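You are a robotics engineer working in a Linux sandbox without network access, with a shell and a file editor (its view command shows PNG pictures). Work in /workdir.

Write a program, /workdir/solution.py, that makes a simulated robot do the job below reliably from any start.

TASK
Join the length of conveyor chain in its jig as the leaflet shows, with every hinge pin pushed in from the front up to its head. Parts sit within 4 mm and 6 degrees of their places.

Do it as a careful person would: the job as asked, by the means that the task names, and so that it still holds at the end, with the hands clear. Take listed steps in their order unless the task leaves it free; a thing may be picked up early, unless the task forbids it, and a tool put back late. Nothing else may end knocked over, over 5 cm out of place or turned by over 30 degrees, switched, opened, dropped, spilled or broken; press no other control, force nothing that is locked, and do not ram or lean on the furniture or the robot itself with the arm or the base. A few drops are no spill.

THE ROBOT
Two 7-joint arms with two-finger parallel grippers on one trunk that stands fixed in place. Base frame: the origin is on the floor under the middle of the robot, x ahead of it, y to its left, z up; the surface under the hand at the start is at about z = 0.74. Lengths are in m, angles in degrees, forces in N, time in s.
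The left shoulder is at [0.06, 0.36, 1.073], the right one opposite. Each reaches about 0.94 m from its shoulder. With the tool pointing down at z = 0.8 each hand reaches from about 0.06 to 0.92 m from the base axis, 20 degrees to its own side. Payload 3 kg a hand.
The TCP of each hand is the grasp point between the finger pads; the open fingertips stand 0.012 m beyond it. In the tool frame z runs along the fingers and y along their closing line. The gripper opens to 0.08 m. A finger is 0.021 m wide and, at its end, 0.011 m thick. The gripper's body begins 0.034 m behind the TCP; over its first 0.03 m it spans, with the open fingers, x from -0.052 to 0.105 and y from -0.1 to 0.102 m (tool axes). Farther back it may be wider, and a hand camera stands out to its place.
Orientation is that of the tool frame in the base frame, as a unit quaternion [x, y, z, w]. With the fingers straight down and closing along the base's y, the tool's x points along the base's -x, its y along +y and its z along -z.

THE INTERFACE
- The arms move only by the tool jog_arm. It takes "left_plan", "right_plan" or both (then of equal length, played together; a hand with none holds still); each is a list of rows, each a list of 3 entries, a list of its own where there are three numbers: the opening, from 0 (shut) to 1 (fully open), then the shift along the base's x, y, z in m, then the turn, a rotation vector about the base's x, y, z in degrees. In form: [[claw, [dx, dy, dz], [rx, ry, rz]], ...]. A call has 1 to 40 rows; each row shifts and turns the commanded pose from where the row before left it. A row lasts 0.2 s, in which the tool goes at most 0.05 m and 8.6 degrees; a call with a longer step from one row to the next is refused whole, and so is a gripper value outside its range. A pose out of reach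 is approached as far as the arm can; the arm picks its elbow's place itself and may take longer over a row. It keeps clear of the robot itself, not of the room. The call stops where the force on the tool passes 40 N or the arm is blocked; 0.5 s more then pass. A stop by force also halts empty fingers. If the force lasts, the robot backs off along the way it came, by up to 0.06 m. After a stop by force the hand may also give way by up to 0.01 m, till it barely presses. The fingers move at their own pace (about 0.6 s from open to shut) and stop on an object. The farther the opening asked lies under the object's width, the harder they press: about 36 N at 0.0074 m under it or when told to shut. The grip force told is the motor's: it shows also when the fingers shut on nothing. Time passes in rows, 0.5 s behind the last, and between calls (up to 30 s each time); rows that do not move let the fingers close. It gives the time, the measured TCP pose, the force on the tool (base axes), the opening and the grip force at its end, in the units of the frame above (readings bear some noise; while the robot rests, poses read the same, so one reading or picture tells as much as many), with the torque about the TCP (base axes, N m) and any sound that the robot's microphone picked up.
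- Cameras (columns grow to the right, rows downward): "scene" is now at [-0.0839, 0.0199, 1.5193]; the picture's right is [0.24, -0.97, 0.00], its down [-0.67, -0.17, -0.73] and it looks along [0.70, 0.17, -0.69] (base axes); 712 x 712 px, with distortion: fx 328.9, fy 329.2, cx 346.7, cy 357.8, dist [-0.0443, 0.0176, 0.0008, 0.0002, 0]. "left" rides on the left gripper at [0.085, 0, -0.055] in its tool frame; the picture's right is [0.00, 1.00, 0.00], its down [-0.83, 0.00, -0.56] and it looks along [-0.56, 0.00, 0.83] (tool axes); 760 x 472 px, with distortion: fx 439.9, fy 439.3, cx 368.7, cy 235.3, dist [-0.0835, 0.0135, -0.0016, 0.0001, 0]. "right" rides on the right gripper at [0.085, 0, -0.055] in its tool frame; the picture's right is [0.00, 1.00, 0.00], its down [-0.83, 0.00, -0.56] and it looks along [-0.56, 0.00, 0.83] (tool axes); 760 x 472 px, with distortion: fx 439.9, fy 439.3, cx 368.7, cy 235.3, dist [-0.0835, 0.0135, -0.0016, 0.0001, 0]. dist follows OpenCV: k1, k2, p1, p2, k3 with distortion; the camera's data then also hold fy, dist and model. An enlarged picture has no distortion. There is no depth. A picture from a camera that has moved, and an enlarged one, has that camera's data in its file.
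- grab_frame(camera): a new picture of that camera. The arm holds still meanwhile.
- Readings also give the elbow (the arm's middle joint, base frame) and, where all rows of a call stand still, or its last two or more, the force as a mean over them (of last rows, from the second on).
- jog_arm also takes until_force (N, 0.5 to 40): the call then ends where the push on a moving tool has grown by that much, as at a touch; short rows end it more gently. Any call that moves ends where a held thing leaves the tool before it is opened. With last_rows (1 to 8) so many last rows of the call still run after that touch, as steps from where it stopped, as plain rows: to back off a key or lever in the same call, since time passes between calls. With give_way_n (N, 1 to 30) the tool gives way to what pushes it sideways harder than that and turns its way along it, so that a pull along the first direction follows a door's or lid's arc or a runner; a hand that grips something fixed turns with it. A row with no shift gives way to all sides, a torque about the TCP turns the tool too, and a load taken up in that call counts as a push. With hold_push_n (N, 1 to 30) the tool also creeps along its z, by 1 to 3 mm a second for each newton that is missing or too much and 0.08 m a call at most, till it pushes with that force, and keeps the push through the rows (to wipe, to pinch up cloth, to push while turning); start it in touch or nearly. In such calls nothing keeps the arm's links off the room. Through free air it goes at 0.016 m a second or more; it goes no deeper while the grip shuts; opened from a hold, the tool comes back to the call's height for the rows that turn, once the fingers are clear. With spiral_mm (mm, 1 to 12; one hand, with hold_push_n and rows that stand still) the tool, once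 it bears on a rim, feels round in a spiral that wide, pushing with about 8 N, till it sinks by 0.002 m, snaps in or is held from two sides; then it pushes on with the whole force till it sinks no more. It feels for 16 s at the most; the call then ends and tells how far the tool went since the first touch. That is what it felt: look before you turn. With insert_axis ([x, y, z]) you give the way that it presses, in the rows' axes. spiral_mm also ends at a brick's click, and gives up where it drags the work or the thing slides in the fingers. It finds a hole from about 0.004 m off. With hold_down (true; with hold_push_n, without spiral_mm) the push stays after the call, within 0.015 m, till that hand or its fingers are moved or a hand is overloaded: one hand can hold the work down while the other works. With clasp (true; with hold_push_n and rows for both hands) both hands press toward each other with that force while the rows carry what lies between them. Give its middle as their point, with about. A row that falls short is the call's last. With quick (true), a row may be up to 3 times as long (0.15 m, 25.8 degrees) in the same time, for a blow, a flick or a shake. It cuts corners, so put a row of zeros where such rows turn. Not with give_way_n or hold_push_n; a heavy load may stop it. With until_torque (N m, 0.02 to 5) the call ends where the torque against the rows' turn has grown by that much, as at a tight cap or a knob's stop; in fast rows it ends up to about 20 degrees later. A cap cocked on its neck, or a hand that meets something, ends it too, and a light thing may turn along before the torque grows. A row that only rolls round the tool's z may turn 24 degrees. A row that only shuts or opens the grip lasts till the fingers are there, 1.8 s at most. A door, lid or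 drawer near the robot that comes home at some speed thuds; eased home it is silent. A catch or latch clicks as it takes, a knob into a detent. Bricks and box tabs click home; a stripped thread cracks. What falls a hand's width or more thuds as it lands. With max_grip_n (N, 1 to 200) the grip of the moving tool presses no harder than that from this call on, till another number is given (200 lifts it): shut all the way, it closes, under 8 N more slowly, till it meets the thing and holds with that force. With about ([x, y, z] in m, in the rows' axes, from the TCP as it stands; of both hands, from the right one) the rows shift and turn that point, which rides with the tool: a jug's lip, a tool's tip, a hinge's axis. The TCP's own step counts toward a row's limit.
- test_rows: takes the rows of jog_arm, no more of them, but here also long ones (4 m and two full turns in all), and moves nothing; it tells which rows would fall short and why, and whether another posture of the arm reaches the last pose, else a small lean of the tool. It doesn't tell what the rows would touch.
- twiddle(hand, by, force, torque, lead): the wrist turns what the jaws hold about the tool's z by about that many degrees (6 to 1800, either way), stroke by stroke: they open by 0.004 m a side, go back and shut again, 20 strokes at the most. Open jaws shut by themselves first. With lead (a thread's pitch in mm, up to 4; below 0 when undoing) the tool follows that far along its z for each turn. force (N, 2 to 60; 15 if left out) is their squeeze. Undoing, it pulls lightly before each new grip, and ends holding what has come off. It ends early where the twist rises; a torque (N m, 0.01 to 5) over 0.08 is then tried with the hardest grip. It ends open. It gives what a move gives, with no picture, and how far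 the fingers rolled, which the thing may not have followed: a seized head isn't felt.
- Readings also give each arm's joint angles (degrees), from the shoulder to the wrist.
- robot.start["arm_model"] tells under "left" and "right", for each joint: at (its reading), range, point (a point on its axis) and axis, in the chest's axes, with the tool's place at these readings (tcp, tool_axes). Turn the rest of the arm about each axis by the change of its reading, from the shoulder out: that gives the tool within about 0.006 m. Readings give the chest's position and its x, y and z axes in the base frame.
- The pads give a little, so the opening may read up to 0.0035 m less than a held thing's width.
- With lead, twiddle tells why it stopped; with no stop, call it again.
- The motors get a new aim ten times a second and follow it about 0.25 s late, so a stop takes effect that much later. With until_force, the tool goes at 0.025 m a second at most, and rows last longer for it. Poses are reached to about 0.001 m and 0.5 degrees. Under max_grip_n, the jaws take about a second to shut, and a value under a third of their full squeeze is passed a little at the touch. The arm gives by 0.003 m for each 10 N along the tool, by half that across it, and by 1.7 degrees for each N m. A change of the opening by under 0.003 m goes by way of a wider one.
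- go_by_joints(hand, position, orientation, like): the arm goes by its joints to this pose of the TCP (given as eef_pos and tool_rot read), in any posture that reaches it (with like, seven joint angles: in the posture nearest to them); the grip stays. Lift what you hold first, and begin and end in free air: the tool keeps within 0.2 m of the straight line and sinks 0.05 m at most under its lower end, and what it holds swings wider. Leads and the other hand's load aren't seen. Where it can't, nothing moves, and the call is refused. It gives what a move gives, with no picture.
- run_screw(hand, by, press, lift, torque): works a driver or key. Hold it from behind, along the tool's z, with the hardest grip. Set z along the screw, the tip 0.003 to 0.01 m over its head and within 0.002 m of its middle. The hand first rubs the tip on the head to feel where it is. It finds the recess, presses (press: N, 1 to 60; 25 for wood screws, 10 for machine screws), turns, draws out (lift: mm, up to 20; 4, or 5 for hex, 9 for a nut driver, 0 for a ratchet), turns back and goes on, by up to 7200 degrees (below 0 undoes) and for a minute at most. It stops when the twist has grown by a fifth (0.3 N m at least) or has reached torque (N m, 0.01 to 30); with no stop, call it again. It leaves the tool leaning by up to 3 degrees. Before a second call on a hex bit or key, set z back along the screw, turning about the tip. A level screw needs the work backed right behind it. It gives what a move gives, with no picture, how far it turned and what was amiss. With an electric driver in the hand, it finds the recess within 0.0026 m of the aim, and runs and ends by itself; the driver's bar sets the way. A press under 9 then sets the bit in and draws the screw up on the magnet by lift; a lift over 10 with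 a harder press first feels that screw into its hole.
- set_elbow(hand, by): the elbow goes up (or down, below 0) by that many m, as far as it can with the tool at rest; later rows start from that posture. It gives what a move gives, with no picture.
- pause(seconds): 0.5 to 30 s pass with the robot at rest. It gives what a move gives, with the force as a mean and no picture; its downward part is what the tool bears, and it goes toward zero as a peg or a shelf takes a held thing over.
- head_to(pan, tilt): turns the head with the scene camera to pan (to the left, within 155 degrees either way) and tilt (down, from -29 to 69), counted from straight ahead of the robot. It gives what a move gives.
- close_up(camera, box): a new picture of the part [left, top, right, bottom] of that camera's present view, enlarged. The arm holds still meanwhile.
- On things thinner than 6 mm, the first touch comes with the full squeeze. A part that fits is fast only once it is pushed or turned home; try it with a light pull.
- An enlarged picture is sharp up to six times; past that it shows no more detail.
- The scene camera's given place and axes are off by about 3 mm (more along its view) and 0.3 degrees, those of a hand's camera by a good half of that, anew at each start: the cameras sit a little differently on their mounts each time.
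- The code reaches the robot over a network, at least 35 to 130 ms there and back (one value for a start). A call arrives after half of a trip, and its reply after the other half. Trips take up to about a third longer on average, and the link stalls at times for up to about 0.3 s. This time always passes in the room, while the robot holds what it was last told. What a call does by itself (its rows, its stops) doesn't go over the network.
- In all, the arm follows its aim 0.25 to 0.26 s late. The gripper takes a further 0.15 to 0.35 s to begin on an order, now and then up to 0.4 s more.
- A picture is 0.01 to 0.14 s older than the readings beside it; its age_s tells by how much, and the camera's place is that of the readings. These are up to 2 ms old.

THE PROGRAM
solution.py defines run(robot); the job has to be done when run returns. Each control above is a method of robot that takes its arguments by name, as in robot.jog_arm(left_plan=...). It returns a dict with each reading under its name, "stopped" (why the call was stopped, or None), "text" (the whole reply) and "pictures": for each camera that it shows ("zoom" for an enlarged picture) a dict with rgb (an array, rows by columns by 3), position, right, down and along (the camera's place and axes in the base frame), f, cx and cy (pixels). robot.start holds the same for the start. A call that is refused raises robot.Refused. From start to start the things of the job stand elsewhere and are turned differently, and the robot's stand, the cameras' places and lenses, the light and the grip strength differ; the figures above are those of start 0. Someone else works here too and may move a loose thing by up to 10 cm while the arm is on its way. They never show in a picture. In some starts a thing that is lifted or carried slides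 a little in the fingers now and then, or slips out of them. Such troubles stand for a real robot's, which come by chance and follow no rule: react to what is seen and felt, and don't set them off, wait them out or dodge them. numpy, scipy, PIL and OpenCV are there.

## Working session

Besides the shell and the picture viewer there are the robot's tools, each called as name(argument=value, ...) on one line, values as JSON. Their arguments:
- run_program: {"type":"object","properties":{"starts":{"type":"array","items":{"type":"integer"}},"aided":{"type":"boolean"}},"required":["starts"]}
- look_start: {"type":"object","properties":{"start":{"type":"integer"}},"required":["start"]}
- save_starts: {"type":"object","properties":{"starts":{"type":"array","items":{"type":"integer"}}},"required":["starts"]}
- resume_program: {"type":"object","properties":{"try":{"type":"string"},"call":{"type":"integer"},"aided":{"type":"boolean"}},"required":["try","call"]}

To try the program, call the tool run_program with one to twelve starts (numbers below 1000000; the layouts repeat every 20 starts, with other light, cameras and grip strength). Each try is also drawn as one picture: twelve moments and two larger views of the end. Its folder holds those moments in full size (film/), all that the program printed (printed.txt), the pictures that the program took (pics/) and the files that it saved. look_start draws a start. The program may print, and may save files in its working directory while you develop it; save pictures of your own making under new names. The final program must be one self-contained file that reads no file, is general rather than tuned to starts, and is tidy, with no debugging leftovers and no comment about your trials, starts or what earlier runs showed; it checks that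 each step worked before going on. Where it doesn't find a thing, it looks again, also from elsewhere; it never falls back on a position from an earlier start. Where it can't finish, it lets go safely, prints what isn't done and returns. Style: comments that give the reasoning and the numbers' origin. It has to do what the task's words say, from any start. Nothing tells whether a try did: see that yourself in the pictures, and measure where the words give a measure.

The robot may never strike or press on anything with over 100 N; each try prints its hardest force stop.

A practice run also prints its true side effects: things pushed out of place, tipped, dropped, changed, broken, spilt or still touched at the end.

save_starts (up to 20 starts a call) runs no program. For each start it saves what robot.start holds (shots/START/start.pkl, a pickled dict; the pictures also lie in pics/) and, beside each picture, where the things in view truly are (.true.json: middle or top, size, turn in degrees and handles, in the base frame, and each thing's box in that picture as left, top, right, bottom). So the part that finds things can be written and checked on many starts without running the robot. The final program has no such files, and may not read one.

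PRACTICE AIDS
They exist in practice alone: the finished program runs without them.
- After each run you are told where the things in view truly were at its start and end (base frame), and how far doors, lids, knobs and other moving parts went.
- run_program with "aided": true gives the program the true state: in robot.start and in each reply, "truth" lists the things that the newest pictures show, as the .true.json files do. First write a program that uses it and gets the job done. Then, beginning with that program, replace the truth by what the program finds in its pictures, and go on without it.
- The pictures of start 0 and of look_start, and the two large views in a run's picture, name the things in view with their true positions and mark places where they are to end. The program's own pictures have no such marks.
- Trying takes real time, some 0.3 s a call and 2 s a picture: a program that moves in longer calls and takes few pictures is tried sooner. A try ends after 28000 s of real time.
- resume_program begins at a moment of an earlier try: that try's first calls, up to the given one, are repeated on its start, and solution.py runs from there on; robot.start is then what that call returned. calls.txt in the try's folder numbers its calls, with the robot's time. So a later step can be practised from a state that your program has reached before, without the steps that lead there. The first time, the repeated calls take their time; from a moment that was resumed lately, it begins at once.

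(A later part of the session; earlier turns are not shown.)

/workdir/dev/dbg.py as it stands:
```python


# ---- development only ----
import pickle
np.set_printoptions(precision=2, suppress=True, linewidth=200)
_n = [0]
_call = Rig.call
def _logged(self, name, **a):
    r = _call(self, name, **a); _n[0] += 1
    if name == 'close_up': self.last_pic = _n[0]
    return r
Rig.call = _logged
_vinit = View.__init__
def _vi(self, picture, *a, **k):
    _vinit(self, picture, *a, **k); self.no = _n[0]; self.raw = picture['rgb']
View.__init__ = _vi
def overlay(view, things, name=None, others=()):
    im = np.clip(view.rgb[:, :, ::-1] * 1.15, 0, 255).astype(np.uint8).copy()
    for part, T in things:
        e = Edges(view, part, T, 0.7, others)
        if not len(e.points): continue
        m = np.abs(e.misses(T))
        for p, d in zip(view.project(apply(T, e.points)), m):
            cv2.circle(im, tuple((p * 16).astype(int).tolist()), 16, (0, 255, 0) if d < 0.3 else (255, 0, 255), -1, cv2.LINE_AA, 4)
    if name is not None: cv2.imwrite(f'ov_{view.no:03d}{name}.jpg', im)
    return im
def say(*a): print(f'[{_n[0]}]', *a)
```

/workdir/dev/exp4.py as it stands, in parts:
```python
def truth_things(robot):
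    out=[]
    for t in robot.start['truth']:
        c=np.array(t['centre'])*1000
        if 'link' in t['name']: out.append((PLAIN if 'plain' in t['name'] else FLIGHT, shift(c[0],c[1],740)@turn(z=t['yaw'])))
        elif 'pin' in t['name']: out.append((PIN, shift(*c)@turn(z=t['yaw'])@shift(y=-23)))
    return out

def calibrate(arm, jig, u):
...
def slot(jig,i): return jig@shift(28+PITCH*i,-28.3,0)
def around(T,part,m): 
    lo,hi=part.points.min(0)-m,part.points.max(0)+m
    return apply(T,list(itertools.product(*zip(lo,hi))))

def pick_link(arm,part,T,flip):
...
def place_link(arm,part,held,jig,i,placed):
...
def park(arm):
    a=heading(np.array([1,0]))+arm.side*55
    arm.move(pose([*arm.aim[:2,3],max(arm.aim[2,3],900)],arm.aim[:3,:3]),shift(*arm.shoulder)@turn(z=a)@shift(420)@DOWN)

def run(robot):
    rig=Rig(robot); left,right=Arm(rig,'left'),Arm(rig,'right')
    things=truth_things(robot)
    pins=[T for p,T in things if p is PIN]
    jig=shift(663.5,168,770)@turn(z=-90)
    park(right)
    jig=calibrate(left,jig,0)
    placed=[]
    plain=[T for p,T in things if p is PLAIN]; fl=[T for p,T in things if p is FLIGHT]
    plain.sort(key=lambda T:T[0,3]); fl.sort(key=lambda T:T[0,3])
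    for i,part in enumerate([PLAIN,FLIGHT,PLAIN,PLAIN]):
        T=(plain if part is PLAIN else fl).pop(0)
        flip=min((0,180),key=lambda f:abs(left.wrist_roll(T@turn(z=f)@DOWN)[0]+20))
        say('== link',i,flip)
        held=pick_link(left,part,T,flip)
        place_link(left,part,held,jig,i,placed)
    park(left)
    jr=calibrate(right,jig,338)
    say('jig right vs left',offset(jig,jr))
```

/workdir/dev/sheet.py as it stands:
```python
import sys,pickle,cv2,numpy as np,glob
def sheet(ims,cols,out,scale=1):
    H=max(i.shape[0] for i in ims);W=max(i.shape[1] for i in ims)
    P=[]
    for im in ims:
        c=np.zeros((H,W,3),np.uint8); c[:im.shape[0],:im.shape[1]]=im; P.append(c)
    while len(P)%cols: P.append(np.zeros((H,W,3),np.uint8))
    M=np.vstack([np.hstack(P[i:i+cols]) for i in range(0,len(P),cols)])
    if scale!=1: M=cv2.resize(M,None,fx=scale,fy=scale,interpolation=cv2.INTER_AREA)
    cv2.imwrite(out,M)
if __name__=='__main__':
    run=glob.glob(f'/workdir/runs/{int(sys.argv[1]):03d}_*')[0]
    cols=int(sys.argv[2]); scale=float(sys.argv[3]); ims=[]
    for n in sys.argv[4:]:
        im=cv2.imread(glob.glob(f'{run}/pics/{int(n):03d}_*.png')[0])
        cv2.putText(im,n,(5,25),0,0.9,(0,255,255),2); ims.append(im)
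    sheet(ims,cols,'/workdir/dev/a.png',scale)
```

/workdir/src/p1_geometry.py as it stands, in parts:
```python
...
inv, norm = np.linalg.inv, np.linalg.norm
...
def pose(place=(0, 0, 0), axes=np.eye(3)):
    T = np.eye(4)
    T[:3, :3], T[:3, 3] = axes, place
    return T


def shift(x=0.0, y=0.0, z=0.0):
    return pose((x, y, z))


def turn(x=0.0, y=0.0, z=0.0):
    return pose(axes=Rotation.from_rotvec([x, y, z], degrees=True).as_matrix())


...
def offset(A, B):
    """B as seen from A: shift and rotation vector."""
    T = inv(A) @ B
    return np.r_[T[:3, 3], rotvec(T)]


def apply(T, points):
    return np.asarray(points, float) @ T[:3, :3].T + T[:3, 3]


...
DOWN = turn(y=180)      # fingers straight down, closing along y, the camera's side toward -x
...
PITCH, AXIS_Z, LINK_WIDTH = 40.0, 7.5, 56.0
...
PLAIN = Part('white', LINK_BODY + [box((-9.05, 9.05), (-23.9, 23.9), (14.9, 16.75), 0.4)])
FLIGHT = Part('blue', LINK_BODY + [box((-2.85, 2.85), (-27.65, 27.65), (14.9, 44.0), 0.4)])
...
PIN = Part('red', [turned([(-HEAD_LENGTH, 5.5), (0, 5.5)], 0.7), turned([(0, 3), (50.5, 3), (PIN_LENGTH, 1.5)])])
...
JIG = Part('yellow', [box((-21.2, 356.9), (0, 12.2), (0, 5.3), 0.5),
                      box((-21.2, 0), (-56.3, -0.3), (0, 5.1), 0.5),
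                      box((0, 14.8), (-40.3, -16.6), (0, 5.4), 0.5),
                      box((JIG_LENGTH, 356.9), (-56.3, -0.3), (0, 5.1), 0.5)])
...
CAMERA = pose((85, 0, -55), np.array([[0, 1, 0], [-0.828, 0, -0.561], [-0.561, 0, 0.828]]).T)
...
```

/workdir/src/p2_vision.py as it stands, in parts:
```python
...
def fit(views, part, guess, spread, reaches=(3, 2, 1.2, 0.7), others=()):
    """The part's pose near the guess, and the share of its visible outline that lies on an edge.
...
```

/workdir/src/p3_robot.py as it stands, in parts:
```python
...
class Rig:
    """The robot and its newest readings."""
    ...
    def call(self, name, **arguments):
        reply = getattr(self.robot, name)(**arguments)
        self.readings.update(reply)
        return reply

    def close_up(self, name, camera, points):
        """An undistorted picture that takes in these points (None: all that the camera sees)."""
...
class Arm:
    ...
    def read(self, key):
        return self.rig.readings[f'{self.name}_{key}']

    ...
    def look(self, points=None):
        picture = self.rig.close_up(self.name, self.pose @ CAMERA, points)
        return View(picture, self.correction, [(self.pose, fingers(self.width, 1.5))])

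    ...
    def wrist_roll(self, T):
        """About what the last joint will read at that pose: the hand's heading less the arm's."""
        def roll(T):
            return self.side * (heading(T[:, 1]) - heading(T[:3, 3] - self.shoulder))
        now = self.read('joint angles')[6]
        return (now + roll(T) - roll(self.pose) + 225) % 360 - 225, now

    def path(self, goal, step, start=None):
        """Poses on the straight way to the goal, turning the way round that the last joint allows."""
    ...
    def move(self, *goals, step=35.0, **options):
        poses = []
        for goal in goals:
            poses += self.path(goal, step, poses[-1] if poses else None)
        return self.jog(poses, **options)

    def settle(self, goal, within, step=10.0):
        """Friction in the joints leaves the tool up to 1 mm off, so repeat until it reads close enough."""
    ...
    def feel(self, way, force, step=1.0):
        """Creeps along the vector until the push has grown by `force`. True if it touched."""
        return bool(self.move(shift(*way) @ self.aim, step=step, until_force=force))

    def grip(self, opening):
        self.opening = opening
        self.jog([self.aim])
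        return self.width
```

```bash
cd /workdir && cat > dev/ov.py <<'E'
import sys,glob,cv2,os
sys.path.insert(0,'/workdir/dev')
from sheet import sheet
# ov.py RUN[:START] cols scale numbers...   (overlay if there is one, else the raw picture)
r=sys.argv[1].split(':'); run=glob.glob(f'/workdir/runs/{int(r[0]):03d}_start'+(r[1] if len(r)>1 else '*'))[0]
ims=[]
for n in sys.argv[4:]:
    raw=n.endswith('r'); n=n.rstrip('r')
    fs=([] if raw else sorted(glob.glob(f'{run}/ov_{int(n):03d}[!0-9]*')))[-1:] or glob.glob(f'{run}/pics/{int(n):03d}_*.png')
    im=cv2.imread(fs[0]); cv2.putText(im,n,(5,25),0,0.9,(0,255,255),2); ims.append(im)
sheet(ims,int(sys.argv[2]),'/workdir/dev/a.png',float(sys.argv[3]))
E
head -60 runs/007_start1/printed.txt | cut -c1-200; python3 dev/ov.py 7 3 0.8 25 32 36 43 54 61 63 74 81; ls runs/007_start1
```

```text
[2] cal None [-0.79  0.4   0.32 -0.11  0.    0.  ] [10.2, 23.6, 8.9, 118.6, -5.8, 38.3, 23.0]
[4] cal None [-1.38  0.6   0.71 -0.17 -0.09  0.19] [8.1, 49.3, 10.2, 72.5, 0.4, 87.6, 16.5]
[6] cal None [-0.69 -0.7  -0.48  0.08 -0.08  0.16] [28.3, 27.1, -8.4, 112.5, 5.7, 40.7, 106.2]
[8] cal None [ 0.61  0.5  -0.38 -0.16  0.16  0.49] [-4.8, 26.8, 21.8, 115.4, -15.4, 40.3, -63.8]
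[10] cal None [ 0.52 -2.1   0.42  0.19  0.02  0.17] [2.3, 21.5, 11.2, 128.1, -83.4, 10.1, -87.8]
[12] cal None [ 0.41 -1.3   0.12  0.   -0.23  0.23] [-16.3, 35.3, 36.6, 107.9, -28.4, 46.3, -144.8]
[13] mount [-0.17 -0.2   0.38  0.18  0.23 -0.15] jig [662.17 169.03 770.05] [ -0.02   0.2  -90.09]
[13]    [ 0.48  0.03 -0.   -0.15  0.03  0.01] 0.99
[13]    [-0.06 -0.02  0.27 -0.02  0.04 -0.03] 1.0
[13]    [-0.06 -0.05 -0.19 -0.11  0.29  0.1 ] 0.94
[13]    [ 0.27 -0.04 -0.29  0.13 -0.15  0.08] 0.95
[13]    [ 0.11  0.    0.38  0.05  0.01 -0.02] 1.0
[13]    [-0.13  0.17  0.26  0.19 -0.13  0.03] 1.0
[13] == link 0 0
[15] link [-1.32 -1.26 -0.86  0.   -0.03  0.18] 0.84
[19] down None None [-0.12  0.08 -0.06  0.2  -0.12  0.29]
[20] grip 55.1 27.3 [-0.4 -0.2  0.4]
[23] held [ 0.52 -1.35  0.14  0.08 -0.02 -0.09] 0.88 in tool [-0.32 -1.22 20.42] [0.28 0.09 0.2 ]
[23] jig [ 0.56 -0.27 -0.26 -0.01  0.03  0.02] 0.9
[24] low None [20.29 -1.92  1.64  0.02  0.02  0.1 ] [ 0.3  0.  -0.3]
[25] rail True [21.09  0.78  1.85  0.02  0.02  0.1 ] [-1.  -0.4 -0.4]
[26] slide False [-0.48  0.53  1.09 -0.06 -0.06  0.27] [-2.7 -0.4 -0.6]
[27] bed True [-0.51  0.76 -0.51  0.02  0.02  0.1 ] [-0.5  0.  -0.3]
[28] open [-0.51  0.76 -0.41  0.02  0.02  0.1 ] [ 0.3 -1.   0.6]
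[30] placed [-0.71  0.27 -0.2   0.12 -0.66 -0.03] 0.68 0.7
[30] == link 1 0
[32] link [-0.98  0.87 -0.43  0.    0.02 -0.09] 0.81
[34] down None None [-0.61  0.24  0.47  0.11  0.    0.08]
[35] grip 55.7 27.4 [-0.5 -0.4  0. ]
[38] held [ 0.95 -1.09 -0.1   0.06 -0.17  0.3 ] 0.78 in tool [-0.34 -1.29 20.03] [ 0.18 -0.17  0.38]
[38] jig [ 0.07 -0.21 -0.07 -0.    0.01  0.01] 0.86
[39] low None [20.53 -2.49  1.11  0.15 -0.3   0.13] [-0.7  0.2 -0.4]
[40] rail True [20.43  0.61  1.22  0.15 -0.3   0.13] [-0.1 -0.6  0. ]
[41] slide False [-0.21 -0.06  1.68 -0.25  0.11  0.13] [-0.8 -0.4  0.2]
[42] bed True [-0.91 -0.26 -0.12 -0.25  0.11  0.13] [0.3 0.3 0. ]
[43] open [-0.91 -0.26 -0.12 -0.25  0.11  0.13] [-0.2 -0.7 -0.1]
[45] placed [-0.84 -0.01 -0.46  0.06 -0.25 -0.04] 0.75 0.71
[45] == link 2 0
[47] link [ 0.72 -1.35 -0.85  0.   -0.01 -0.2 ] 0.9
[50] down None None [-0.12 -0.32  0.05 -0.18 -0.15  0.09]
[51] grip 54.9 26.8 [ 0.  -0.6 -0.1]
[54] held [-0.18 -1.54 -0.    0.18 -0.13  0.03] 0.83 in tool [ 0.32 -1.44 20.54] [-0.15  0.    0.12]
[54] jig [-0.    0.28 -0.26 -0.    0.04  0.02] 1.0
[55] low None [19.2  -1.    1.14  0.39 -0.08 -0.22] [0.2 0.1 0.1]
[56] rail True [19.2   0.1   1.64  0.39 -0.08 -0.22] [-1.5 -0.4 -0.8]
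[57] slide False [ 0.43  0.    1.78  0.47 -0.16 -0.14] [ 0.5  0.7 -0.6]
[58] bed True [ 0.44 -0.05 -0.21  0.31 -0.16 -0.14] [0.6 0.8 0.3]
[59] open [ 0.43  0.95 -0.21  0.31 -0.16 -0.14] [-0.7 -0.5 -0.2]
[61] placed [ 0.22 -0.02  0.15  0.01 -0.54 -0.23] 0.66 0.67
[61] == link 3 180
[63] link [-0.84  1.01 -0.82  0.    0.01 -0.21] 0.94
[70] down None None [ 0.6   0.68 -1.62 -0.59  2.71 -0.1 ]
[71] grip 54.9 26.7 [ 4.   2.6 18.1]
[74] held [-0.01  0.25 -0.5  -0.2   0.34 -0.03] 0.64 in tool [-0.99 -1.71 22.28] [ -4.73   0.78 179.92]
[74] jig [ 0.    0.21 -0.07 -0.    0.01  0.02] 1.0
[75] low stopped in row 6 (left hand): the force on the tool changed by as much as was asked; the commanded pose now lies on the row's line, as far along as the tool got [21.89 -6.86 -0.91 -0.09  0.05
[76] rail True [21.19 -4.06 -0.91 -0.09  0.05 -0.12] [-0.1  1.1 -0.1]
[77] slide True [12.06 -4.57 -0.83 -0.08 -0.12 -0.36] [-0.4 -0.7 -0.8]
[78] bed True [12.06 -4.47 -0.93 -0.08 -0.12 -0.36] [ 0.  -0.4  0.1]
[79] open [12.05 -4.47 -0.93 -0.09 -0.11  0.13] [ 0.8 -0.4 -0.5]
calls.txt
film
film.png
ov_003.jpg
ov_005.jpg
ov_007.jpg
ov_009.jpg
ov_011.jpg
ov_013.jpg
ov_015.jpg
ov_023.jpg
ov_030.jpg
ov_032.jpg
ov_038.jpg
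ov_045.jpg
ov_047.jpg
ov_054.jpg
ov_061.jpg
ov_063.jpg
ov_074.jpg
ov_081.jpg
ov_085.jpg
ov_087.jpg
ov_089.jpg
ov_091.jpg
ov_093.jpg
ov_095.jpg
pics
printed.txt
solution.pyTraceback (most recent call last):
  File "/workdir/dev/ov.py", line 10, in <module>
    im=cv2.imread(fs[0]); cv2.putText(im,n,(5,25),0,0.9,(0,255,255),2); ims.append(im)
                  ~~^^^
IndexError: list index out of range
```

```bash
cd /workdir && python3 dev/ov.py 7 3 0.85 15 23 30 32 38 45 63 74 81
```

```text
(no output)
```

View /workdir/dev/a.png

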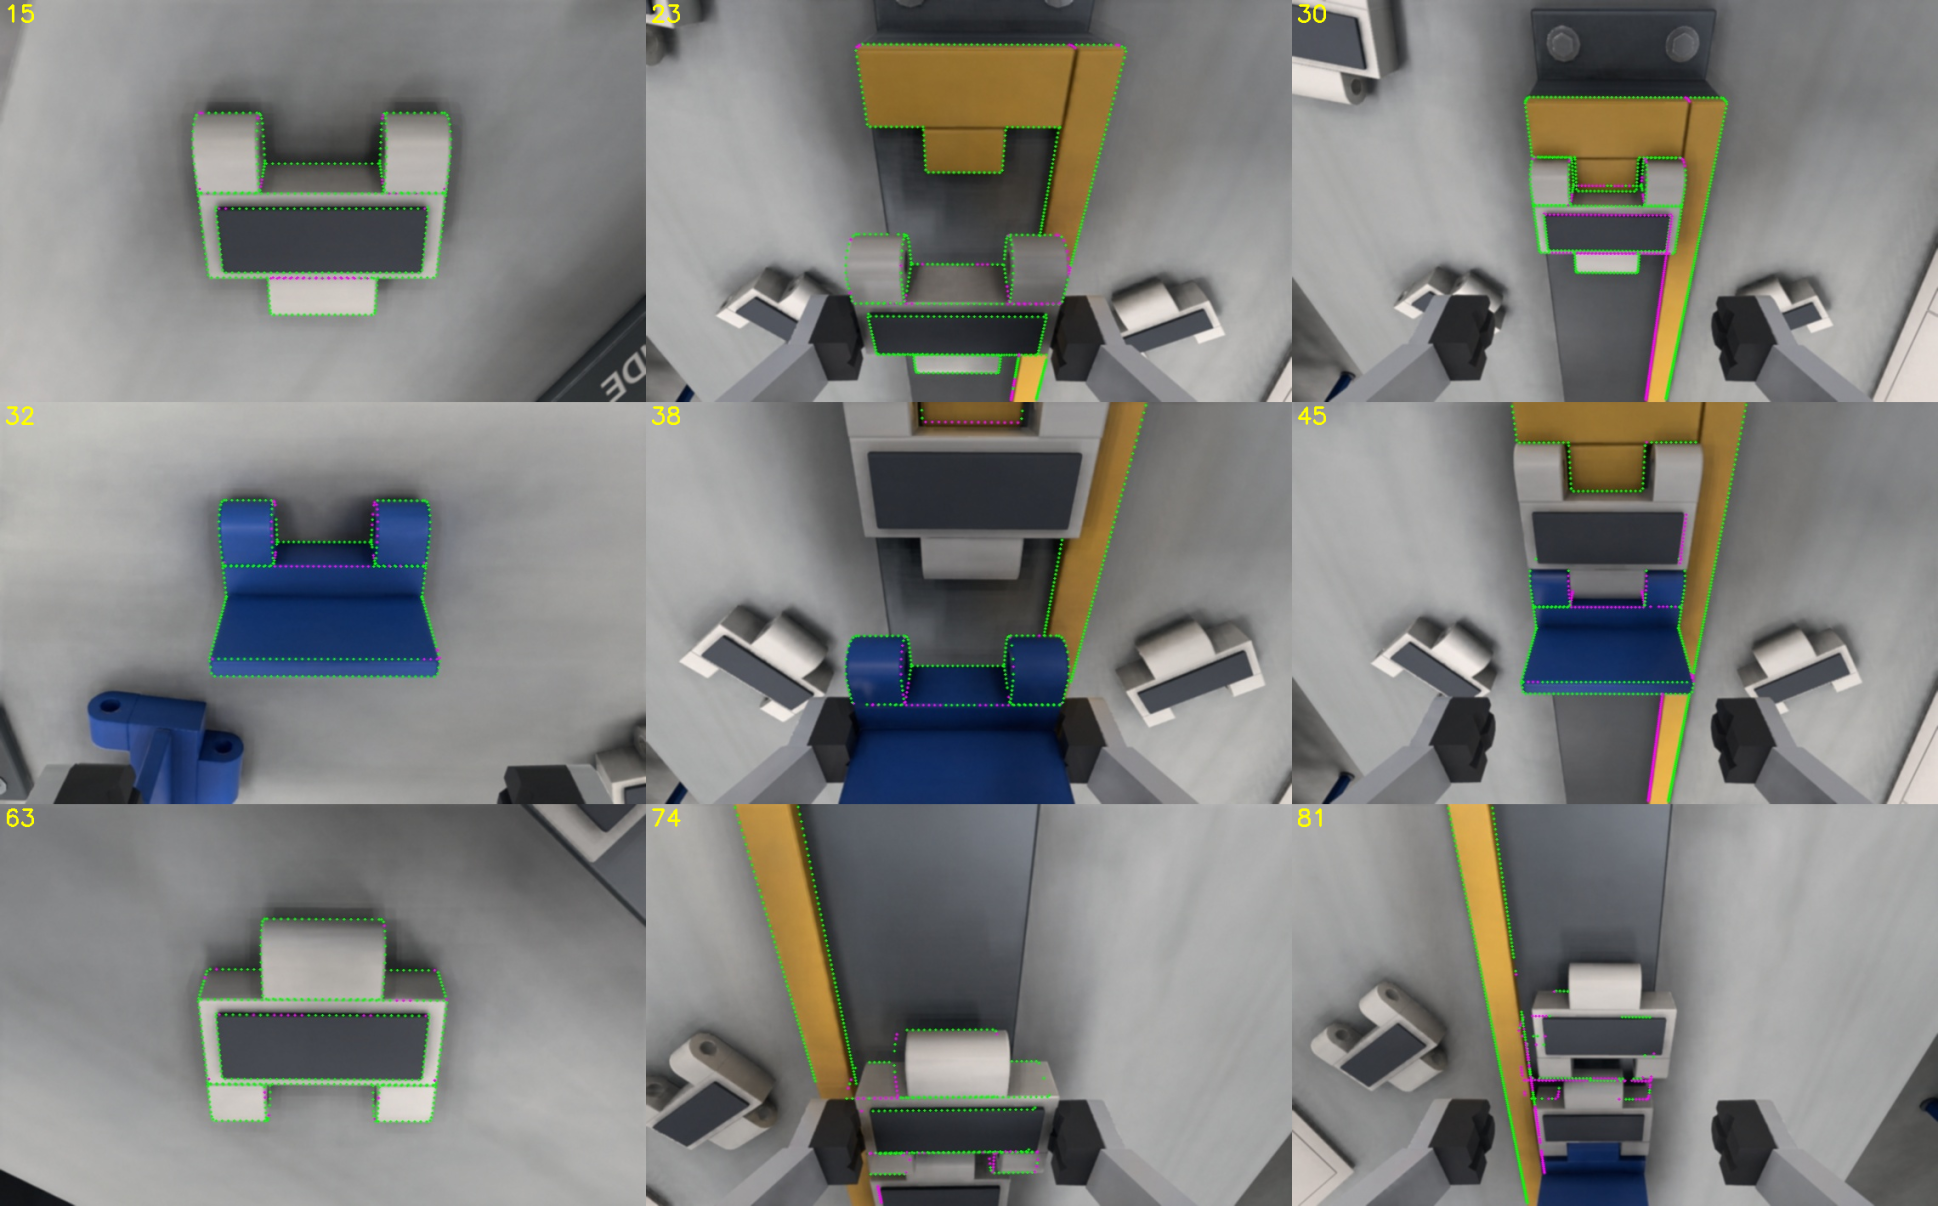

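```bash
cd /workdir && python3 - <<'E'
s=open('dev/exp4.py').read()
i=s.index('def run(robot)')
s=s[:i]+'''
def snapf(arm,tag):
    for op in (80,40,0):
        arm.grip(op)
        pic=arm.rig.close_up(arm.name,arm.pose@CAMERA,apply(arm.pose,list(itertools.product((-14,14),(-op/2-16,op/2+16),(14,-10)))))
        pickle.dump(dict(pic=pic,tool=arm.pose,width=arm.width,corr=arm.correction),open(f'fing_{arm.name}_{op}.pkl','wb'))
    arm.grip(80)

def do_pin(arm,T,jig,i,placed,lean,depth):
    hold=shift(0,-4.5,0)@turn(x=lean)@shift(0,-5.0,6.0)@turn(z=-90)@DOWN
    arm.opening=20
    arm.move(pose([*arm.aim[:2,3],max(arm.aim[2,3],880)],arm.aim[:3,:3]),shift(z=120)@T@hold,shift(z=45)@T@hold)
    v=arm.look(around(T,PIN,(20,10,0)))
    T2,q=fit([v],PIN,T,(10,10,2,.3,.01,5),(5,3,2,1.2,.7)); overlay(v,[(PIN,T2)],''); say('pin',offset(T,T2),round(q,2))
    T=T2
    say('down',arm.move(shift(z=15)@T@hold),arm.settle(T@hold,0.8),offset(T@hold,arm.pose),arm.force)
    say('grip',arm.grip(0),arm.read('grip_force'),arm.force)
    held=inv(arm.pose)@T
    arm.move(shift(z=70)@arm.aim)
    H=jig@shift(48+PITCH*i,-56.3,7.5)
    arm.move(H@shift(0,-61,70)@inv(held),H@shift(0,-61,0)@inv(held))
    v=arm.look()
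    G=arm.pose@held
    P,q=fit([v],PIN,G,(2,2,1.5,2,.01,1)); say('held',offset(G,P),round(q,2),'in tool',(inv(arm.pose)@P)[:3,3])
    held=inv(arm.pose)@P
    got=[]
    for k in (i,i+1):
        L,q=fit([v],placed[k][0],placed[k][1],(3,3,2,.5,.5,2),others=[(P,PIN.solids)]+[(T,p.solids) for n,(p,T) in enumerate(placed) if n!=k]); say('link',k,offset(slot(jig,k),L),round(q,2)); got.append((placed[k][0],L))
    j,q=fit([v],JIG,jig,(.5,1.5,1,.2,.2,.3),others=[(T,p.solids) for p,T in placed]); say('jig',offset(jig,j),round(q,2))
    overlay(v,[(PIN,P),(JIG,j)]+got,'',others=[(T,p.solids) for p,T in placed])
    H=pose(apply(got[1][1],[-20,-28,7.5]),j[:3,:3])
    def where(): return offset(H,arm.pose@held)
    arm.settle(H@shift(0,-57,0)@inv(held),0.5); say('at',where(),arm.force)
    for k in range(int((57+depth)/4)):
        t=arm.feel(H[:3,1]*4,12,step=1.01); r=arm.rig.call('pause',seconds=0.5)
        say('in',t,where(),arm.read('mean force'),arm.read('torque'),arm.width,[l for l in r['text'].split('\\n') if 'sound' in l or 'heard' in l])
        if t: break
    v=arm.look()
    arm.grip(20); say('open',where(),arm.force)
    arm.move(shift(z=20)@arm.aim@shift(x=-10)); v=arm.look()
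    P,q=fit([v],PIN,H@shift(0,where()[1]+10,0),(1,10,1,1,.01,1),(10,6,3,2,1),others=[(T,p.solids) for p,T in placed]); say('after',offset(H,P),round(q,2)); overlay(v,[(PIN,P)],'',others=[(T,p.solids) for p,T in placed])
    arm.opening=0
    push=turn(x=25)@shift(0,-10,7)@turn(z=-90)@DOWN
    y=min(offset(H,P)[1],0)-9-6
    arm.move(H@shift(0,y,25)@push); arm.settle(H@shift(0,y,0)@push,0.7)
    for k in range(12):
        stopped=arm.move(shift(*H[:3,1]*4)@arm.aim,step=1.01,until_force=25); txt=arm.rig.readings['text']
        say('push',bool(stopped),offset(H,arm.pose@inv(push)),arm.force,[l for l in txt.split('\\n') if not l.startswith(('left_','right_','chest','head','clock'))])
        if stopped: break
    arm.move(shift(*-H[:3,1]*10)@arm.aim); arm.move(H@shift(0,-30,40)@hold); v=arm.look()
    P,q=fit([v],PIN,H,(1,10,1,1,.01,1),(10,6,3,2,1),others=[(T,p.solids) for p,T in placed]); say('end',offset(H,P),round(q,2)); overlay(v,[(PIN,P)],'',others=[(T,p.solids) for p,T in placed])

def run(robot):
    rig=Rig(robot); left,right=Arm(rig,'left'),Arm(rig,'right')
    things=truth_things(robot)
    pins=[T for p,T in things if p is PIN]
    jig=shift(663.5,168,770)@turn(z=-90)
    park(right)
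    jig=calibrate(left,jig,0)
    placed=[]
    plain=[T for p,T in things if p is PLAIN]; fl=[T for p,T in things if p is FLIGHT]
    plain.sort(key=lambda T:T[0,3]); fl.sort(key=lambda T:T[0,3])
    for i,part in enumerate([PLAIN,FLIGHT,PLAIN]):
        T=(plain if part is PLAIN else fl).pop(0)
        flip=min((0,180),key=lambda f:abs(left.wrist_roll(T@turn(z=f)@DOWN)[0]+20))
        say('== link',i,flip)
        held=pick_link(left,part,T,flip)
        place_link(left,part,held,jig,i,placed)
    park(left); snapf(left,'')
    jr=calibrate(right,jig,338); snapf(right,'')
    say('jig right vs left',offset(jig,jr))
    placed=[(p,jr@inv(jig)@T) for p,T in placed]
    do_pin(right,pins[0],jr,0,placed,15,4)
    do_pin(right,pins[1],jr,1,placed,15,-20)
'''
open('dev/exp5.py','w').write(s)
E
cat src/p1_geometry.py src/p2_vision.py src/p3_robot.py dev/dbg.py dev/exp5.py > solution.py
```

```text
(no output)
```

run_program(starts=[1], aided=true)

```text
start 1: the program ran to its end; ended at 265 s after 200 calls; force stops 2, the hardest at 40 N; side effects: none; picture: runs/008_start1/film.png
truly, at the start (base frame, m): plain link middle [0.522, 0.209, 0.748], turned -101.0 degrees; flight link middle [0.649, 0.275, 0.762], turned 83.0 degrees; plain link middle [0.768, 0.372, 0.748], turned -43.0 degrees; plain link middle [0.645, 0.471, 0.748], turned -160.0 degrees; plain link middle [0.54, 0.047, 0.748], turned 39.0 degrees; flight link middle [0.568, 0.331, 0.762], turned 2.0 degrees; plain link middle [0.515, -0.069, 0.748], turned -62.0 degrees; plain link middle [0.743, 0.043, 0.748], turned 126.0 degrees; hinge pin middle [0.752, -0.161, 0.763], turned -90.0 degrees; hinge pin middle [0.752, -0.191, 0.763], turned -90.0 degrees; hinge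 pin middle [0.752, -0.219, 0.763], turned -90.0 degrees; hinge pin middle [0.752, -0.251, 0.763], turned -90.0 degrees; hinge pin middle [0.752, -0.279, 0.763], turned -90.0 degrees; hinge pin middle [0.752, -0.311, 0.763], turned -90.0 degrees; hinge pin middle [0.752, -0.339, 0.763], turned -90.0 degrees
truly, at the end (base frame, m): plain link middle [0.635, 0.059, 0.778], turned -89.0 degrees; flight link middle [0.649, 0.275, 0.762], turned 83.0 degrees; plain link middle [0.768, 0.372, 0.748], turned -43.0 degrees; plain link middle [0.645, 0.471, 0.748], turned -160.0 degrees; plain link middle [0.54, 0.047, 0.748], turned 39.0 degrees; flight link middle [0.634, 0.1, 0.792], turned -89.0 degrees; plain link middle [0.634, 0.139, 0.778], turned -89.0 degrees; plain link middle [0.743, 0.043, 0.748], turned 126.0 degrees; hinge pin middle [0.629, 0.12, 0.777], turned -89.0 degrees; hinge pin middle [0.629, 0.08, 0.777], turned -89.0 degrees; hinge pin middle [0.752, -0.219, 0.763], turned -90.0 degrees; hinge pin middle [0.752, -0.251, 0.763], turned -90.0 degrees; hinge pin middle [0.752, -0.279, 0.763], turned -90.0 degrees; hinge pin middle [0.752, -0.311, 0.763], turned -90.0 degrees; hinge pin middle [0.752, -0.339, 0.763], turned -90.0 degrees; chain leaflet middle [0.947, -0.025, 0.873], turned -77.0 degrees
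0.6 -0.5 -0.3]
[182] after [ -0.   -20.36  -0.11  -0.01   0.     0.07] 0.76
[186] push False [  0.24 -32.01   0.58  -0.44  -0.07  -0.24] [ 0.2 -0.2  0.1] ["right joints allow a turn about the tool's z of: [290.0, -120.0]", 'stops so far: 1, the hardest at 40 N']
[187] push False [ -0.18 -27.71   0.02  -0.44  -0.07  -0.24] [0.1 0.  0.4] ["right joints allow a turn about the tool's z of: [290.0, -120.0]", 'stops so far: 1, the hardest at 40 N']
[188] push False [  0.2  -23.6   -0.14  -0.44  -0.07  -0.24] [ 0.  -0.1  0.4] ["right joints allow a turn about the tool's z of: [290.0, -120.0]", 'stops so far: 1, the hardest at 40 N']
[189] push False [  0.28 -20.11   0.2   -0.44  -0.07  -0.24] [ 0.2  0.4 -0.2] ["right joints allow a turn about the tool's z of: [290.0, -120.0]", 'stops so far: 1, the hardest at 40 N']
[190] push False [ -0.03 -16.4   -0.17  -0.44  -0.07  -0.24] [-0.7 -0.2  0.1] ["right joints allow a turn about the tool's z of: [290.0, -120.0]", 'stops so far: 1, the hardest at 40 N']
[191] push False [ -0.45 -13.11  -0.24  -0.44  -0.07  -0.24] [0.2 0.2 0.4] ["right joints allow a turn about the tool's z of: [290.0, -120.0]", 'stops so far: 1, the hardest at 40 N']
[192] push False [-0.89 -9.6   0.07 -0.1  -0.1  -0.13] [-5.   0.5 -0.1] ["right joints allow a turn about the tool's z of: [290.0, -120.0]", 'stops so far: 1, the hardest at 40 N']
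[193] push False [-0.31 -4.99 -0.18 -0.08 -0.1  -0.13] [-2.4  0.3 -0.1] ["right joints allow a turn about the tool's z of: [290.0, -120.0]", 'stops so far: 1, the hardest at 40 N']
[194] push False [-0.82 -2.99 -0.56 -0.08 -0.1  -0.13] [-8.5  0.3  1.5] ["right joints allow a turn about the tool's z of: [290.0, -120.0]", 'stops so far: 1, the hardest at 40 N']
[195] push False [-2.15 -2.3   0.44 -0.08 -0.01  0.01] [-15.7  -0.8   2.6] ["right joints allow a turn about the tool's z of: [290.0, -120.0]", 'stops so far: 1, the hardest at 40 N']
[196] push False [-2.87 -2.21  0.45 -0.08 -0.04  0.12] [-26.1  -4.4   4. ] ["right joints allow a turn about the tool's z of: [290.0, -120.0]", 'stops so far: 1, the hardest at 40 N']
[197] push True [ 2.38 11.    4.71  0.62 -0.16 -0.38] [-1.7 -1.9 -0.3] ["right joints allow a turn about the tool's z of: [280.0, -120.0]", 'stops so far: 2, the hardest at 40 N', 'stopped in row 4 (right hand): the force on the tool passed its limit at 40 N (the readings are from after the stop); the commanded pose is now the measured one']
[200] end [ 0.04 -0.14 -0.03  0.01  0.    0.  ] 0.81
```

```bash
cd /workdir; grep -A100 'right vs' runs/008_start1/printed.txt | cut -c1-260
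```

```text
[88] jig right vs left [ 1.62  2.49 -0.66 -0.44 -0.14 -0.18]
[90] pin [-0.59 -0.83 -1.41  0.    0.   -0.16] 0.99
[93] down None None [ 0.24 -0.28 -0.46 -0.2   0.06 -0.07] [0.  0.9 0.3]
[94] grip 9.9 27.5 [ 0.  -0.1  0.6]
[97] held [-0.69 -0.51 -0.43 -0.04  0.   -0.45] 0.97 in tool [ 8.5  -0.34  7.92]
[97] link 0 [ 1.69 -0.07 -0.55  0.12 -0.45 -0.07] 0.46
[97] link 1 [-1.08 -1.63 -1.18  0.12 -0.2  -0.  ] 0.77
[97] jig [-0.01  0.    0.03 -0.    0.   -0.  ] 0.0
[103] at [  0.37 -57.8    0.69   0.03   0.12   0.  ] [ 0.4  0.1 -0.1]
[105] in False [ -0.35 -53.2    0.23   0.03   0.12   0.  ] [-1.03, -0.11, 0.03] [0.03, 0.04, -0.02] 9.9 []
[107] in False [  0.63 -48.89  -0.23   0.03   0.12   0.  ] [-0.08, 0.05, -0.09] [-0.02, 0.02, 0.02] 9.9 []
[109] in False [ -0.09 -45.2    0.51   0.03   0.12   0.  ] [0.04, -0.12, -0.21] [0.04, -0.01, -0.09] 9.9 []
[111] in False [  0.39 -41.3    0.05   0.03   0.12   0.  ] [0.06, -0.01, -0.17] [0.02, 0.02, 0.0] 9.9 []
[113] in False [ -0.7  -36.7    0.39   0.04   0.02  -0.13] [-0.24, 0.06, -0.38] [0.01, 0.01, 0.01] 9.9 []
[115] in False [  0.39 -33.     0.32   0.04   0.02  -0.13] [0.1, -0.1, -0.36] [-0.03, 0.01, 0.01] 9.9 []
[117] in False [ -0.03 -29.9    0.65   0.04   0.02  -0.13] [-0.47, 0.12, -0.62] [0.0, 0.05, -0.03] 9.9 []
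[119] in False [  0.25 -25.7    0.19   0.04   0.02  -0.13] [-0.19, -0.12, -0.5] [0.04, 0.01, -0.03] 9.9 []
[121] in False [  0.24 -22.1    0.53   0.04   0.02  -0.13] [-0.23, 0.02, -0.28] [0.03, 0.05, 0.04] 9.9 []
[123] in False [  0.69 -17.8    0.37   0.03   0.12   0.  ] [-0.28, 0.0, -0.67] [0.0, 0.02, 0.02] 9.9 []
[125] in False [  0.37 -13.6    0.41   0.03   0.12   0.  ] [0.16, -0.1, -0.64] [0.0, -0.04, 0.0] 9.9 []
[127] in False [ 0.05 -9.09 -0.15  0.03  0.12  0.  ] [-0.12, 0.05, -0.37] [-0.01, -0.01, 0.02] 9.9 []
[129] in False [ 0.73 -4.7   0.3   0.03  0.12  0.  ] [-0.02, -0.42, -0.61] [0.02, 0.01, -0.01] 9.9 []
[131] in False [-0.59 -1.91  0.2  -0.08  0.12  0.  ] [-2.69, -0.58, -0.18] [-0.01, 0.05, -0.03] 9.9 []
[133] in False [-0.67 -1.73  0.16 -0.31  0.   -0.01] [-9.0, -1.26, -0.49] [0.0, 0.07, -0.04] 9.9 []
[135] open [-0.57 -1.93  0.16 -0.31  0.   -0.01] [ 0.6  0.  -1.3]
[137] after [ 0.34 -0.58  0.01  0.   -0.    0.03] 0.62
[140] push False [  0.13 -10.91   0.16   0.15  -0.19  -0.26] [-0.1 -0.4  0. ] ["right joints allow a turn about the tool's z of: [280.0, -120.0]"]
[141] push False [ -1.8  -10.23   0.62  -0.08  -0.1   -0.13] [-7.1 -0.1  0. ] ["right joints allow a turn about the tool's z of: [280.0, -120.0]"]
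[142] push False [-0.3  -3.61 -0.07  0.15 -0.19 -0.26] [-3.3 -0.2 -0.3] ["right joints allow a turn about the tool's z of: [280.0, -120.0]"]
[143] push False [-1.73 -3.21 -0.27  0.15 -0.1  -0.13] [-9.3 -0.6  2. ] ["right joints allow a turn about the tool's z of: [280.0, -120.0]"]
[144] push False [-2.43 -2.82  0.64  0.15 -0.1  -0.13] [-18.6  -3.4   3.1] ["right joints allow a turn about the tool's z of: [280.0, -120.0]"]
[145] push False [-3.77 -2.42  0.67  0.26 -0.01  0.01] [-27.7  -4.2   4.4] ["right joints allow a turn about the tool's z of: [280.0, -120.0]"]
[146] push True [-0.75 10.48  4.11  0.84 -0.05 -0.35] [-0.7  0.2 -0.7] ["right joints allow a turn about the tool's z of: [280.0, -120.0]", 'stops so far: 1, the hardest at 40 N', 'stopped in row 4 (right hand): the force on the tool passed its limit at 40 N (
[149] end [-0.14 -0.57 -0.03  0.01  0.   -0.  ] 0.7
[151] pin [-0.53 -1.06 -1.46  0.    0.   -0.19] 0.99
[154] down None None [ 0.23  0.17 -0.31 -0.06 -0.07 -0.2 ] [-0.5  0.   0.1]
[155] grip 9.6 26.8 [ 1.1  0.2 -0.9]
[158] held [-0.02  0.2  -0.48 -0.07  0.   -0.09] 0.97 in tool [9.17 0.06 8.08]
[158] link 1 [-0.72 -2.24 -0.8   0.16 -0.13 -0.09] 0.72
[158] link 2 [-0.11 -1.78 -0.98  0.01 -0.61  1.16] 0.91
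[158] jig [ 0.  0.  0.  0. -0.  0.] 0.0
[160] at [  0.2  -57.21  -0.4   -0.2   -0.07  -0.04] [ 0.3  0.2 -0.1]
[162] in False [ -0.11 -53.31   0.23  -0.2   -0.07  -0.04] [0.07, -0.03, -0.14] [0.01, -0.01, -0.01] 9.6 []
[164] in False [ -0.43 -49.71  -0.03  -0.2   -0.07  -0.04] [-0.07, 0.01, -0.11] [0.02, 0.0, 0.02] 9.6 []
[166] in False [ -0.64 -46.51  -0.4   -0.2   -0.07  -0.04] [-0.04, 0.04, -0.27] [0.0, 0.02, -0.03] 9.6 []
[168] in False [ -0.77 -41.31  -0.45  -0.2   -0.07  -0.04] [-0.06, -0.08, 0.0] [0.02, 0.02, 0.0] 9.6 []
[170] in False [  0.22 -37.81  -0.22  -0.2   -0.07  -0.04] [0.05, 0.23, -0.3] [0.0, -0.02, -0.01] 9.6 []
[172] in False [ -0.2  -33.31   0.03  -0.2   -0.07  -0.04] [0.03, -0.09, -0.52] [-0.01, 0.02, -0.01] 9.6 []
[174] in False [ -0.12 -29.21  -0.33  -0.2   -0.07  -0.04] [-0.32, -0.15, -0.64] [-0.01, 0.02, -0.01] 9.6 []
[176] in False [  0.36 -24.91   0.11  -0.2   -0.07  -0.04] [0.02, 0.03, -0.44] [0.02, 0.01, -0.01] 9.6 []
[178] in False [  0.04 -21.71  -0.16  -0.2   -0.07  -0.04] [-0.06, -0.16, -0.4] [-0.02, 0.04, -0.02] 9.6 []
[180] open [  0.04 -21.71  -0.06  -0.2   -0.07  -0.04] [-0.6 -0.5 -0.3]
[182] after [ -0.   -20.36  -0.11  -0.01   0.     0.07] 0.76
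[186] push False [  0.24 -32.01   0.58  -0.44  -0.07  -0.24] [ 0.2 -0.2  0.1] ["right joints allow a turn about the tool's z of: [290.0, -120.0]", 'stops so far: 1, the hardest at 40 N']
[187] push False [ -0.18 -27.71   0.02  -0.44  -0.07  -0.24] [0.1 0.  0.4] ["right joints allow a turn about the tool's z of: [290.0, -120.0]", 'stops so far: 1, the hardest at 40 N']
[188] push False [  0.2  -23.6   -0.14  -0.44  -0.07  -0.24] [ 0.  -0.1  0.4] ["right joints allow a turn about the tool's z of: [290.0, -120.0]", 'stops so far: 1, the hardest at 40 N']
[189] push False [  0.28 -20.11   0.2   -0.44  -0.07  -0.24] [ 0.2  0.4 -0.2] ["right joints allow a turn about the tool's z of: [290.0, -120.0]", 'stops so far: 1, the hardest at 40 N']
[190] push False [ -0.03 -16.4   -0.17  -0.44  -0.07  -0.24] [-0.7 -0.2  0.1] ["right joints allow a turn about the tool's z of: [290.0, -120.0]", 'stops so far: 1, the hardest at 40 N']
[191] push False [ -0.45 -13.11  -0.24  -0.44  -0.07  -0.24] [0.2 0.2 0.4] ["right joints allow a turn about the tool's z of: [290.0, -120.0]", 'stops so far: 1, the hardest at 40 N']
[192] push False [-0.89 -9.6   0.07 -0.1  -0.1  -0.13] [-5.   0.5 -0.1] ["right joints allow a turn about the tool's z of: [290.0, -120.0]", 'stops so far: 1, the hardest at 40 N']
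[193] push False [-0.31 -4.99 -0.18 -0.08 -0.1  -0.13] [-2.4  0.3 -0.1] ["right joints allow a turn about the tool's z of: [290.0, -120.0]", 'stops so far: 1, the hardest at 40 N']
[194] push False [-0.82 -2.99 -0.56 -0.08 -0.1  -0.13] [-8.5  0.3  1.5] ["right joints allow a turn about the tool's z of: [290.0, -120.0]", 'stops so far: 1, the hardest at 40 N']
[195] push False [-2.15 -2.3   0.44 -0.08 -0.01  0.01] [-15.7  -0.8   2.6] ["right joints allow a turn about the tool's z of: [290.0, -120.0]", 'stops so far: 1, the hardest at 40 N']
[196] push False [-2.87 -2.21  0.45 -0.08 -0.04  0.12] [-26.1  -4.4   4. ] ["right joints allow a turn about the tool's z of: [290.0, -120.0]", 'stops so far: 1, the hardest at 40 N']
[197] push True [ 2.38 11.    4.71  0.62 -0.16 -0.38] [-1.7 -1.9 -0.3] ["right joints allow a turn about the tool's z of: [280.0, -120.0]", 'stops so far: 2, the hardest at 40 N', 'stopped in row 4 (right hand): the force on the tool passed its limit at 40 N (
[200] end [ 0.04 -0.14 -0.03  0.01  0.    0.  ] 0.81
```

```bash
cd /workdir && ls runs/008_start1/pics | grep png | tr '\n' ' '; python3 dev/ov.py 8 3 0.85 90 97 134 137 149 158 179 182 200; ls -la --time-style=full-iso runs/008_start1/ov* | awk '{print $7,$9}' | cut -c1-8,19-
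```

```text
000_left.png 000_right.png 000_scene.png 004_zoom.png 006_zoom.png 009_zoom.png 012_zoom.png 014_zoom.png 017_zoom.png 020_zoom.png 029_zoom.png 038_zoom.png 041_zoom.png 049_zoom.png 058_zoom.png 061_zoom.png 068_zoom.png 077_zoom.png 081_zoom.png 083_zoom.png 085_zoom.png 089_zoom.png 092_zoom.png 094_zoom.png 097_zoom.png 099_zoom.png 101_zoom.png 104_zoom.png 106_zoom.png 108_zoom.png 111_zoom.png 119_zoom.png 161_zoom.png 164_zoom.png 177_zoom.png 180_zoom.png 187_zoom.png 210_zoom.png 213_zoom.png 233_zoom.png 07:42:00 runs/008_start1/ov_003.jpg
07:42:00 runs/008_start1/ov_005.jpg
07:42:00 runs/008_start1/ov_007.jpg
07:42:00 runs/008_start1/ov_009.jpg
07:42:00 runs/008_start1/ov_011.jpg
07:42:00 runs/008_start1/ov_013.jpg
07:42:07 runs/008_start1/ov_015.jpg
07:42:18 runs/008_start1/ov_023.jpg
07:42:34 runs/008_start1/ov_030.jpg
07:42:39 runs/008_start1/ov_032.jpg
07:42:54 runs/008_start1/ov_039.jpg
07:43:14 runs/008_start1/ov_046.jpg
07:43:20 runs/008_start1/ov_048.jpg
07:43:32 runs/008_start1/ov_054.jpg
07:43:51 runs/008_start1/ov_061.jpg
07:44:36 runs/008_start1/ov_071.jpg
07:44:36 runs/008_start1/ov_073.jpg
07:44:36 runs/008_start1/ov_075.jpg
07:44:36 runs/008_start1/ov_077.jpg
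07:44:37 runs/008_start1/ov_079.jpg
07:44:37 runs/008_start1/ov_081.jpg
07:44:49 runs/008_start1/ov_090.jpg
07:45:01 runs/008_start1/ov_097.jpg
07:46:08 runs/008_start1/ov_137.jpg
07:46:31 runs/008_start1/ov_149.jpg
07:46:37 runs/008_start1/ov_151.jpg
07:46:46 runs/008_start1/ov_158.jpg
07:47:27 runs/008_start1/ov_182.jpg
07:48:07 runs/008_start1/ov_200.jpgTraceback (most recent call last):
  File "/workdir/dev/ov.py", line 10, in <module>
    im=cv2.imread(fs[0]); cv2.putText(im,n,(5,25),0,0.9,(0,255,255),2); ims.append(im)
                  ~~^^^
IndexError: list index out of range
```

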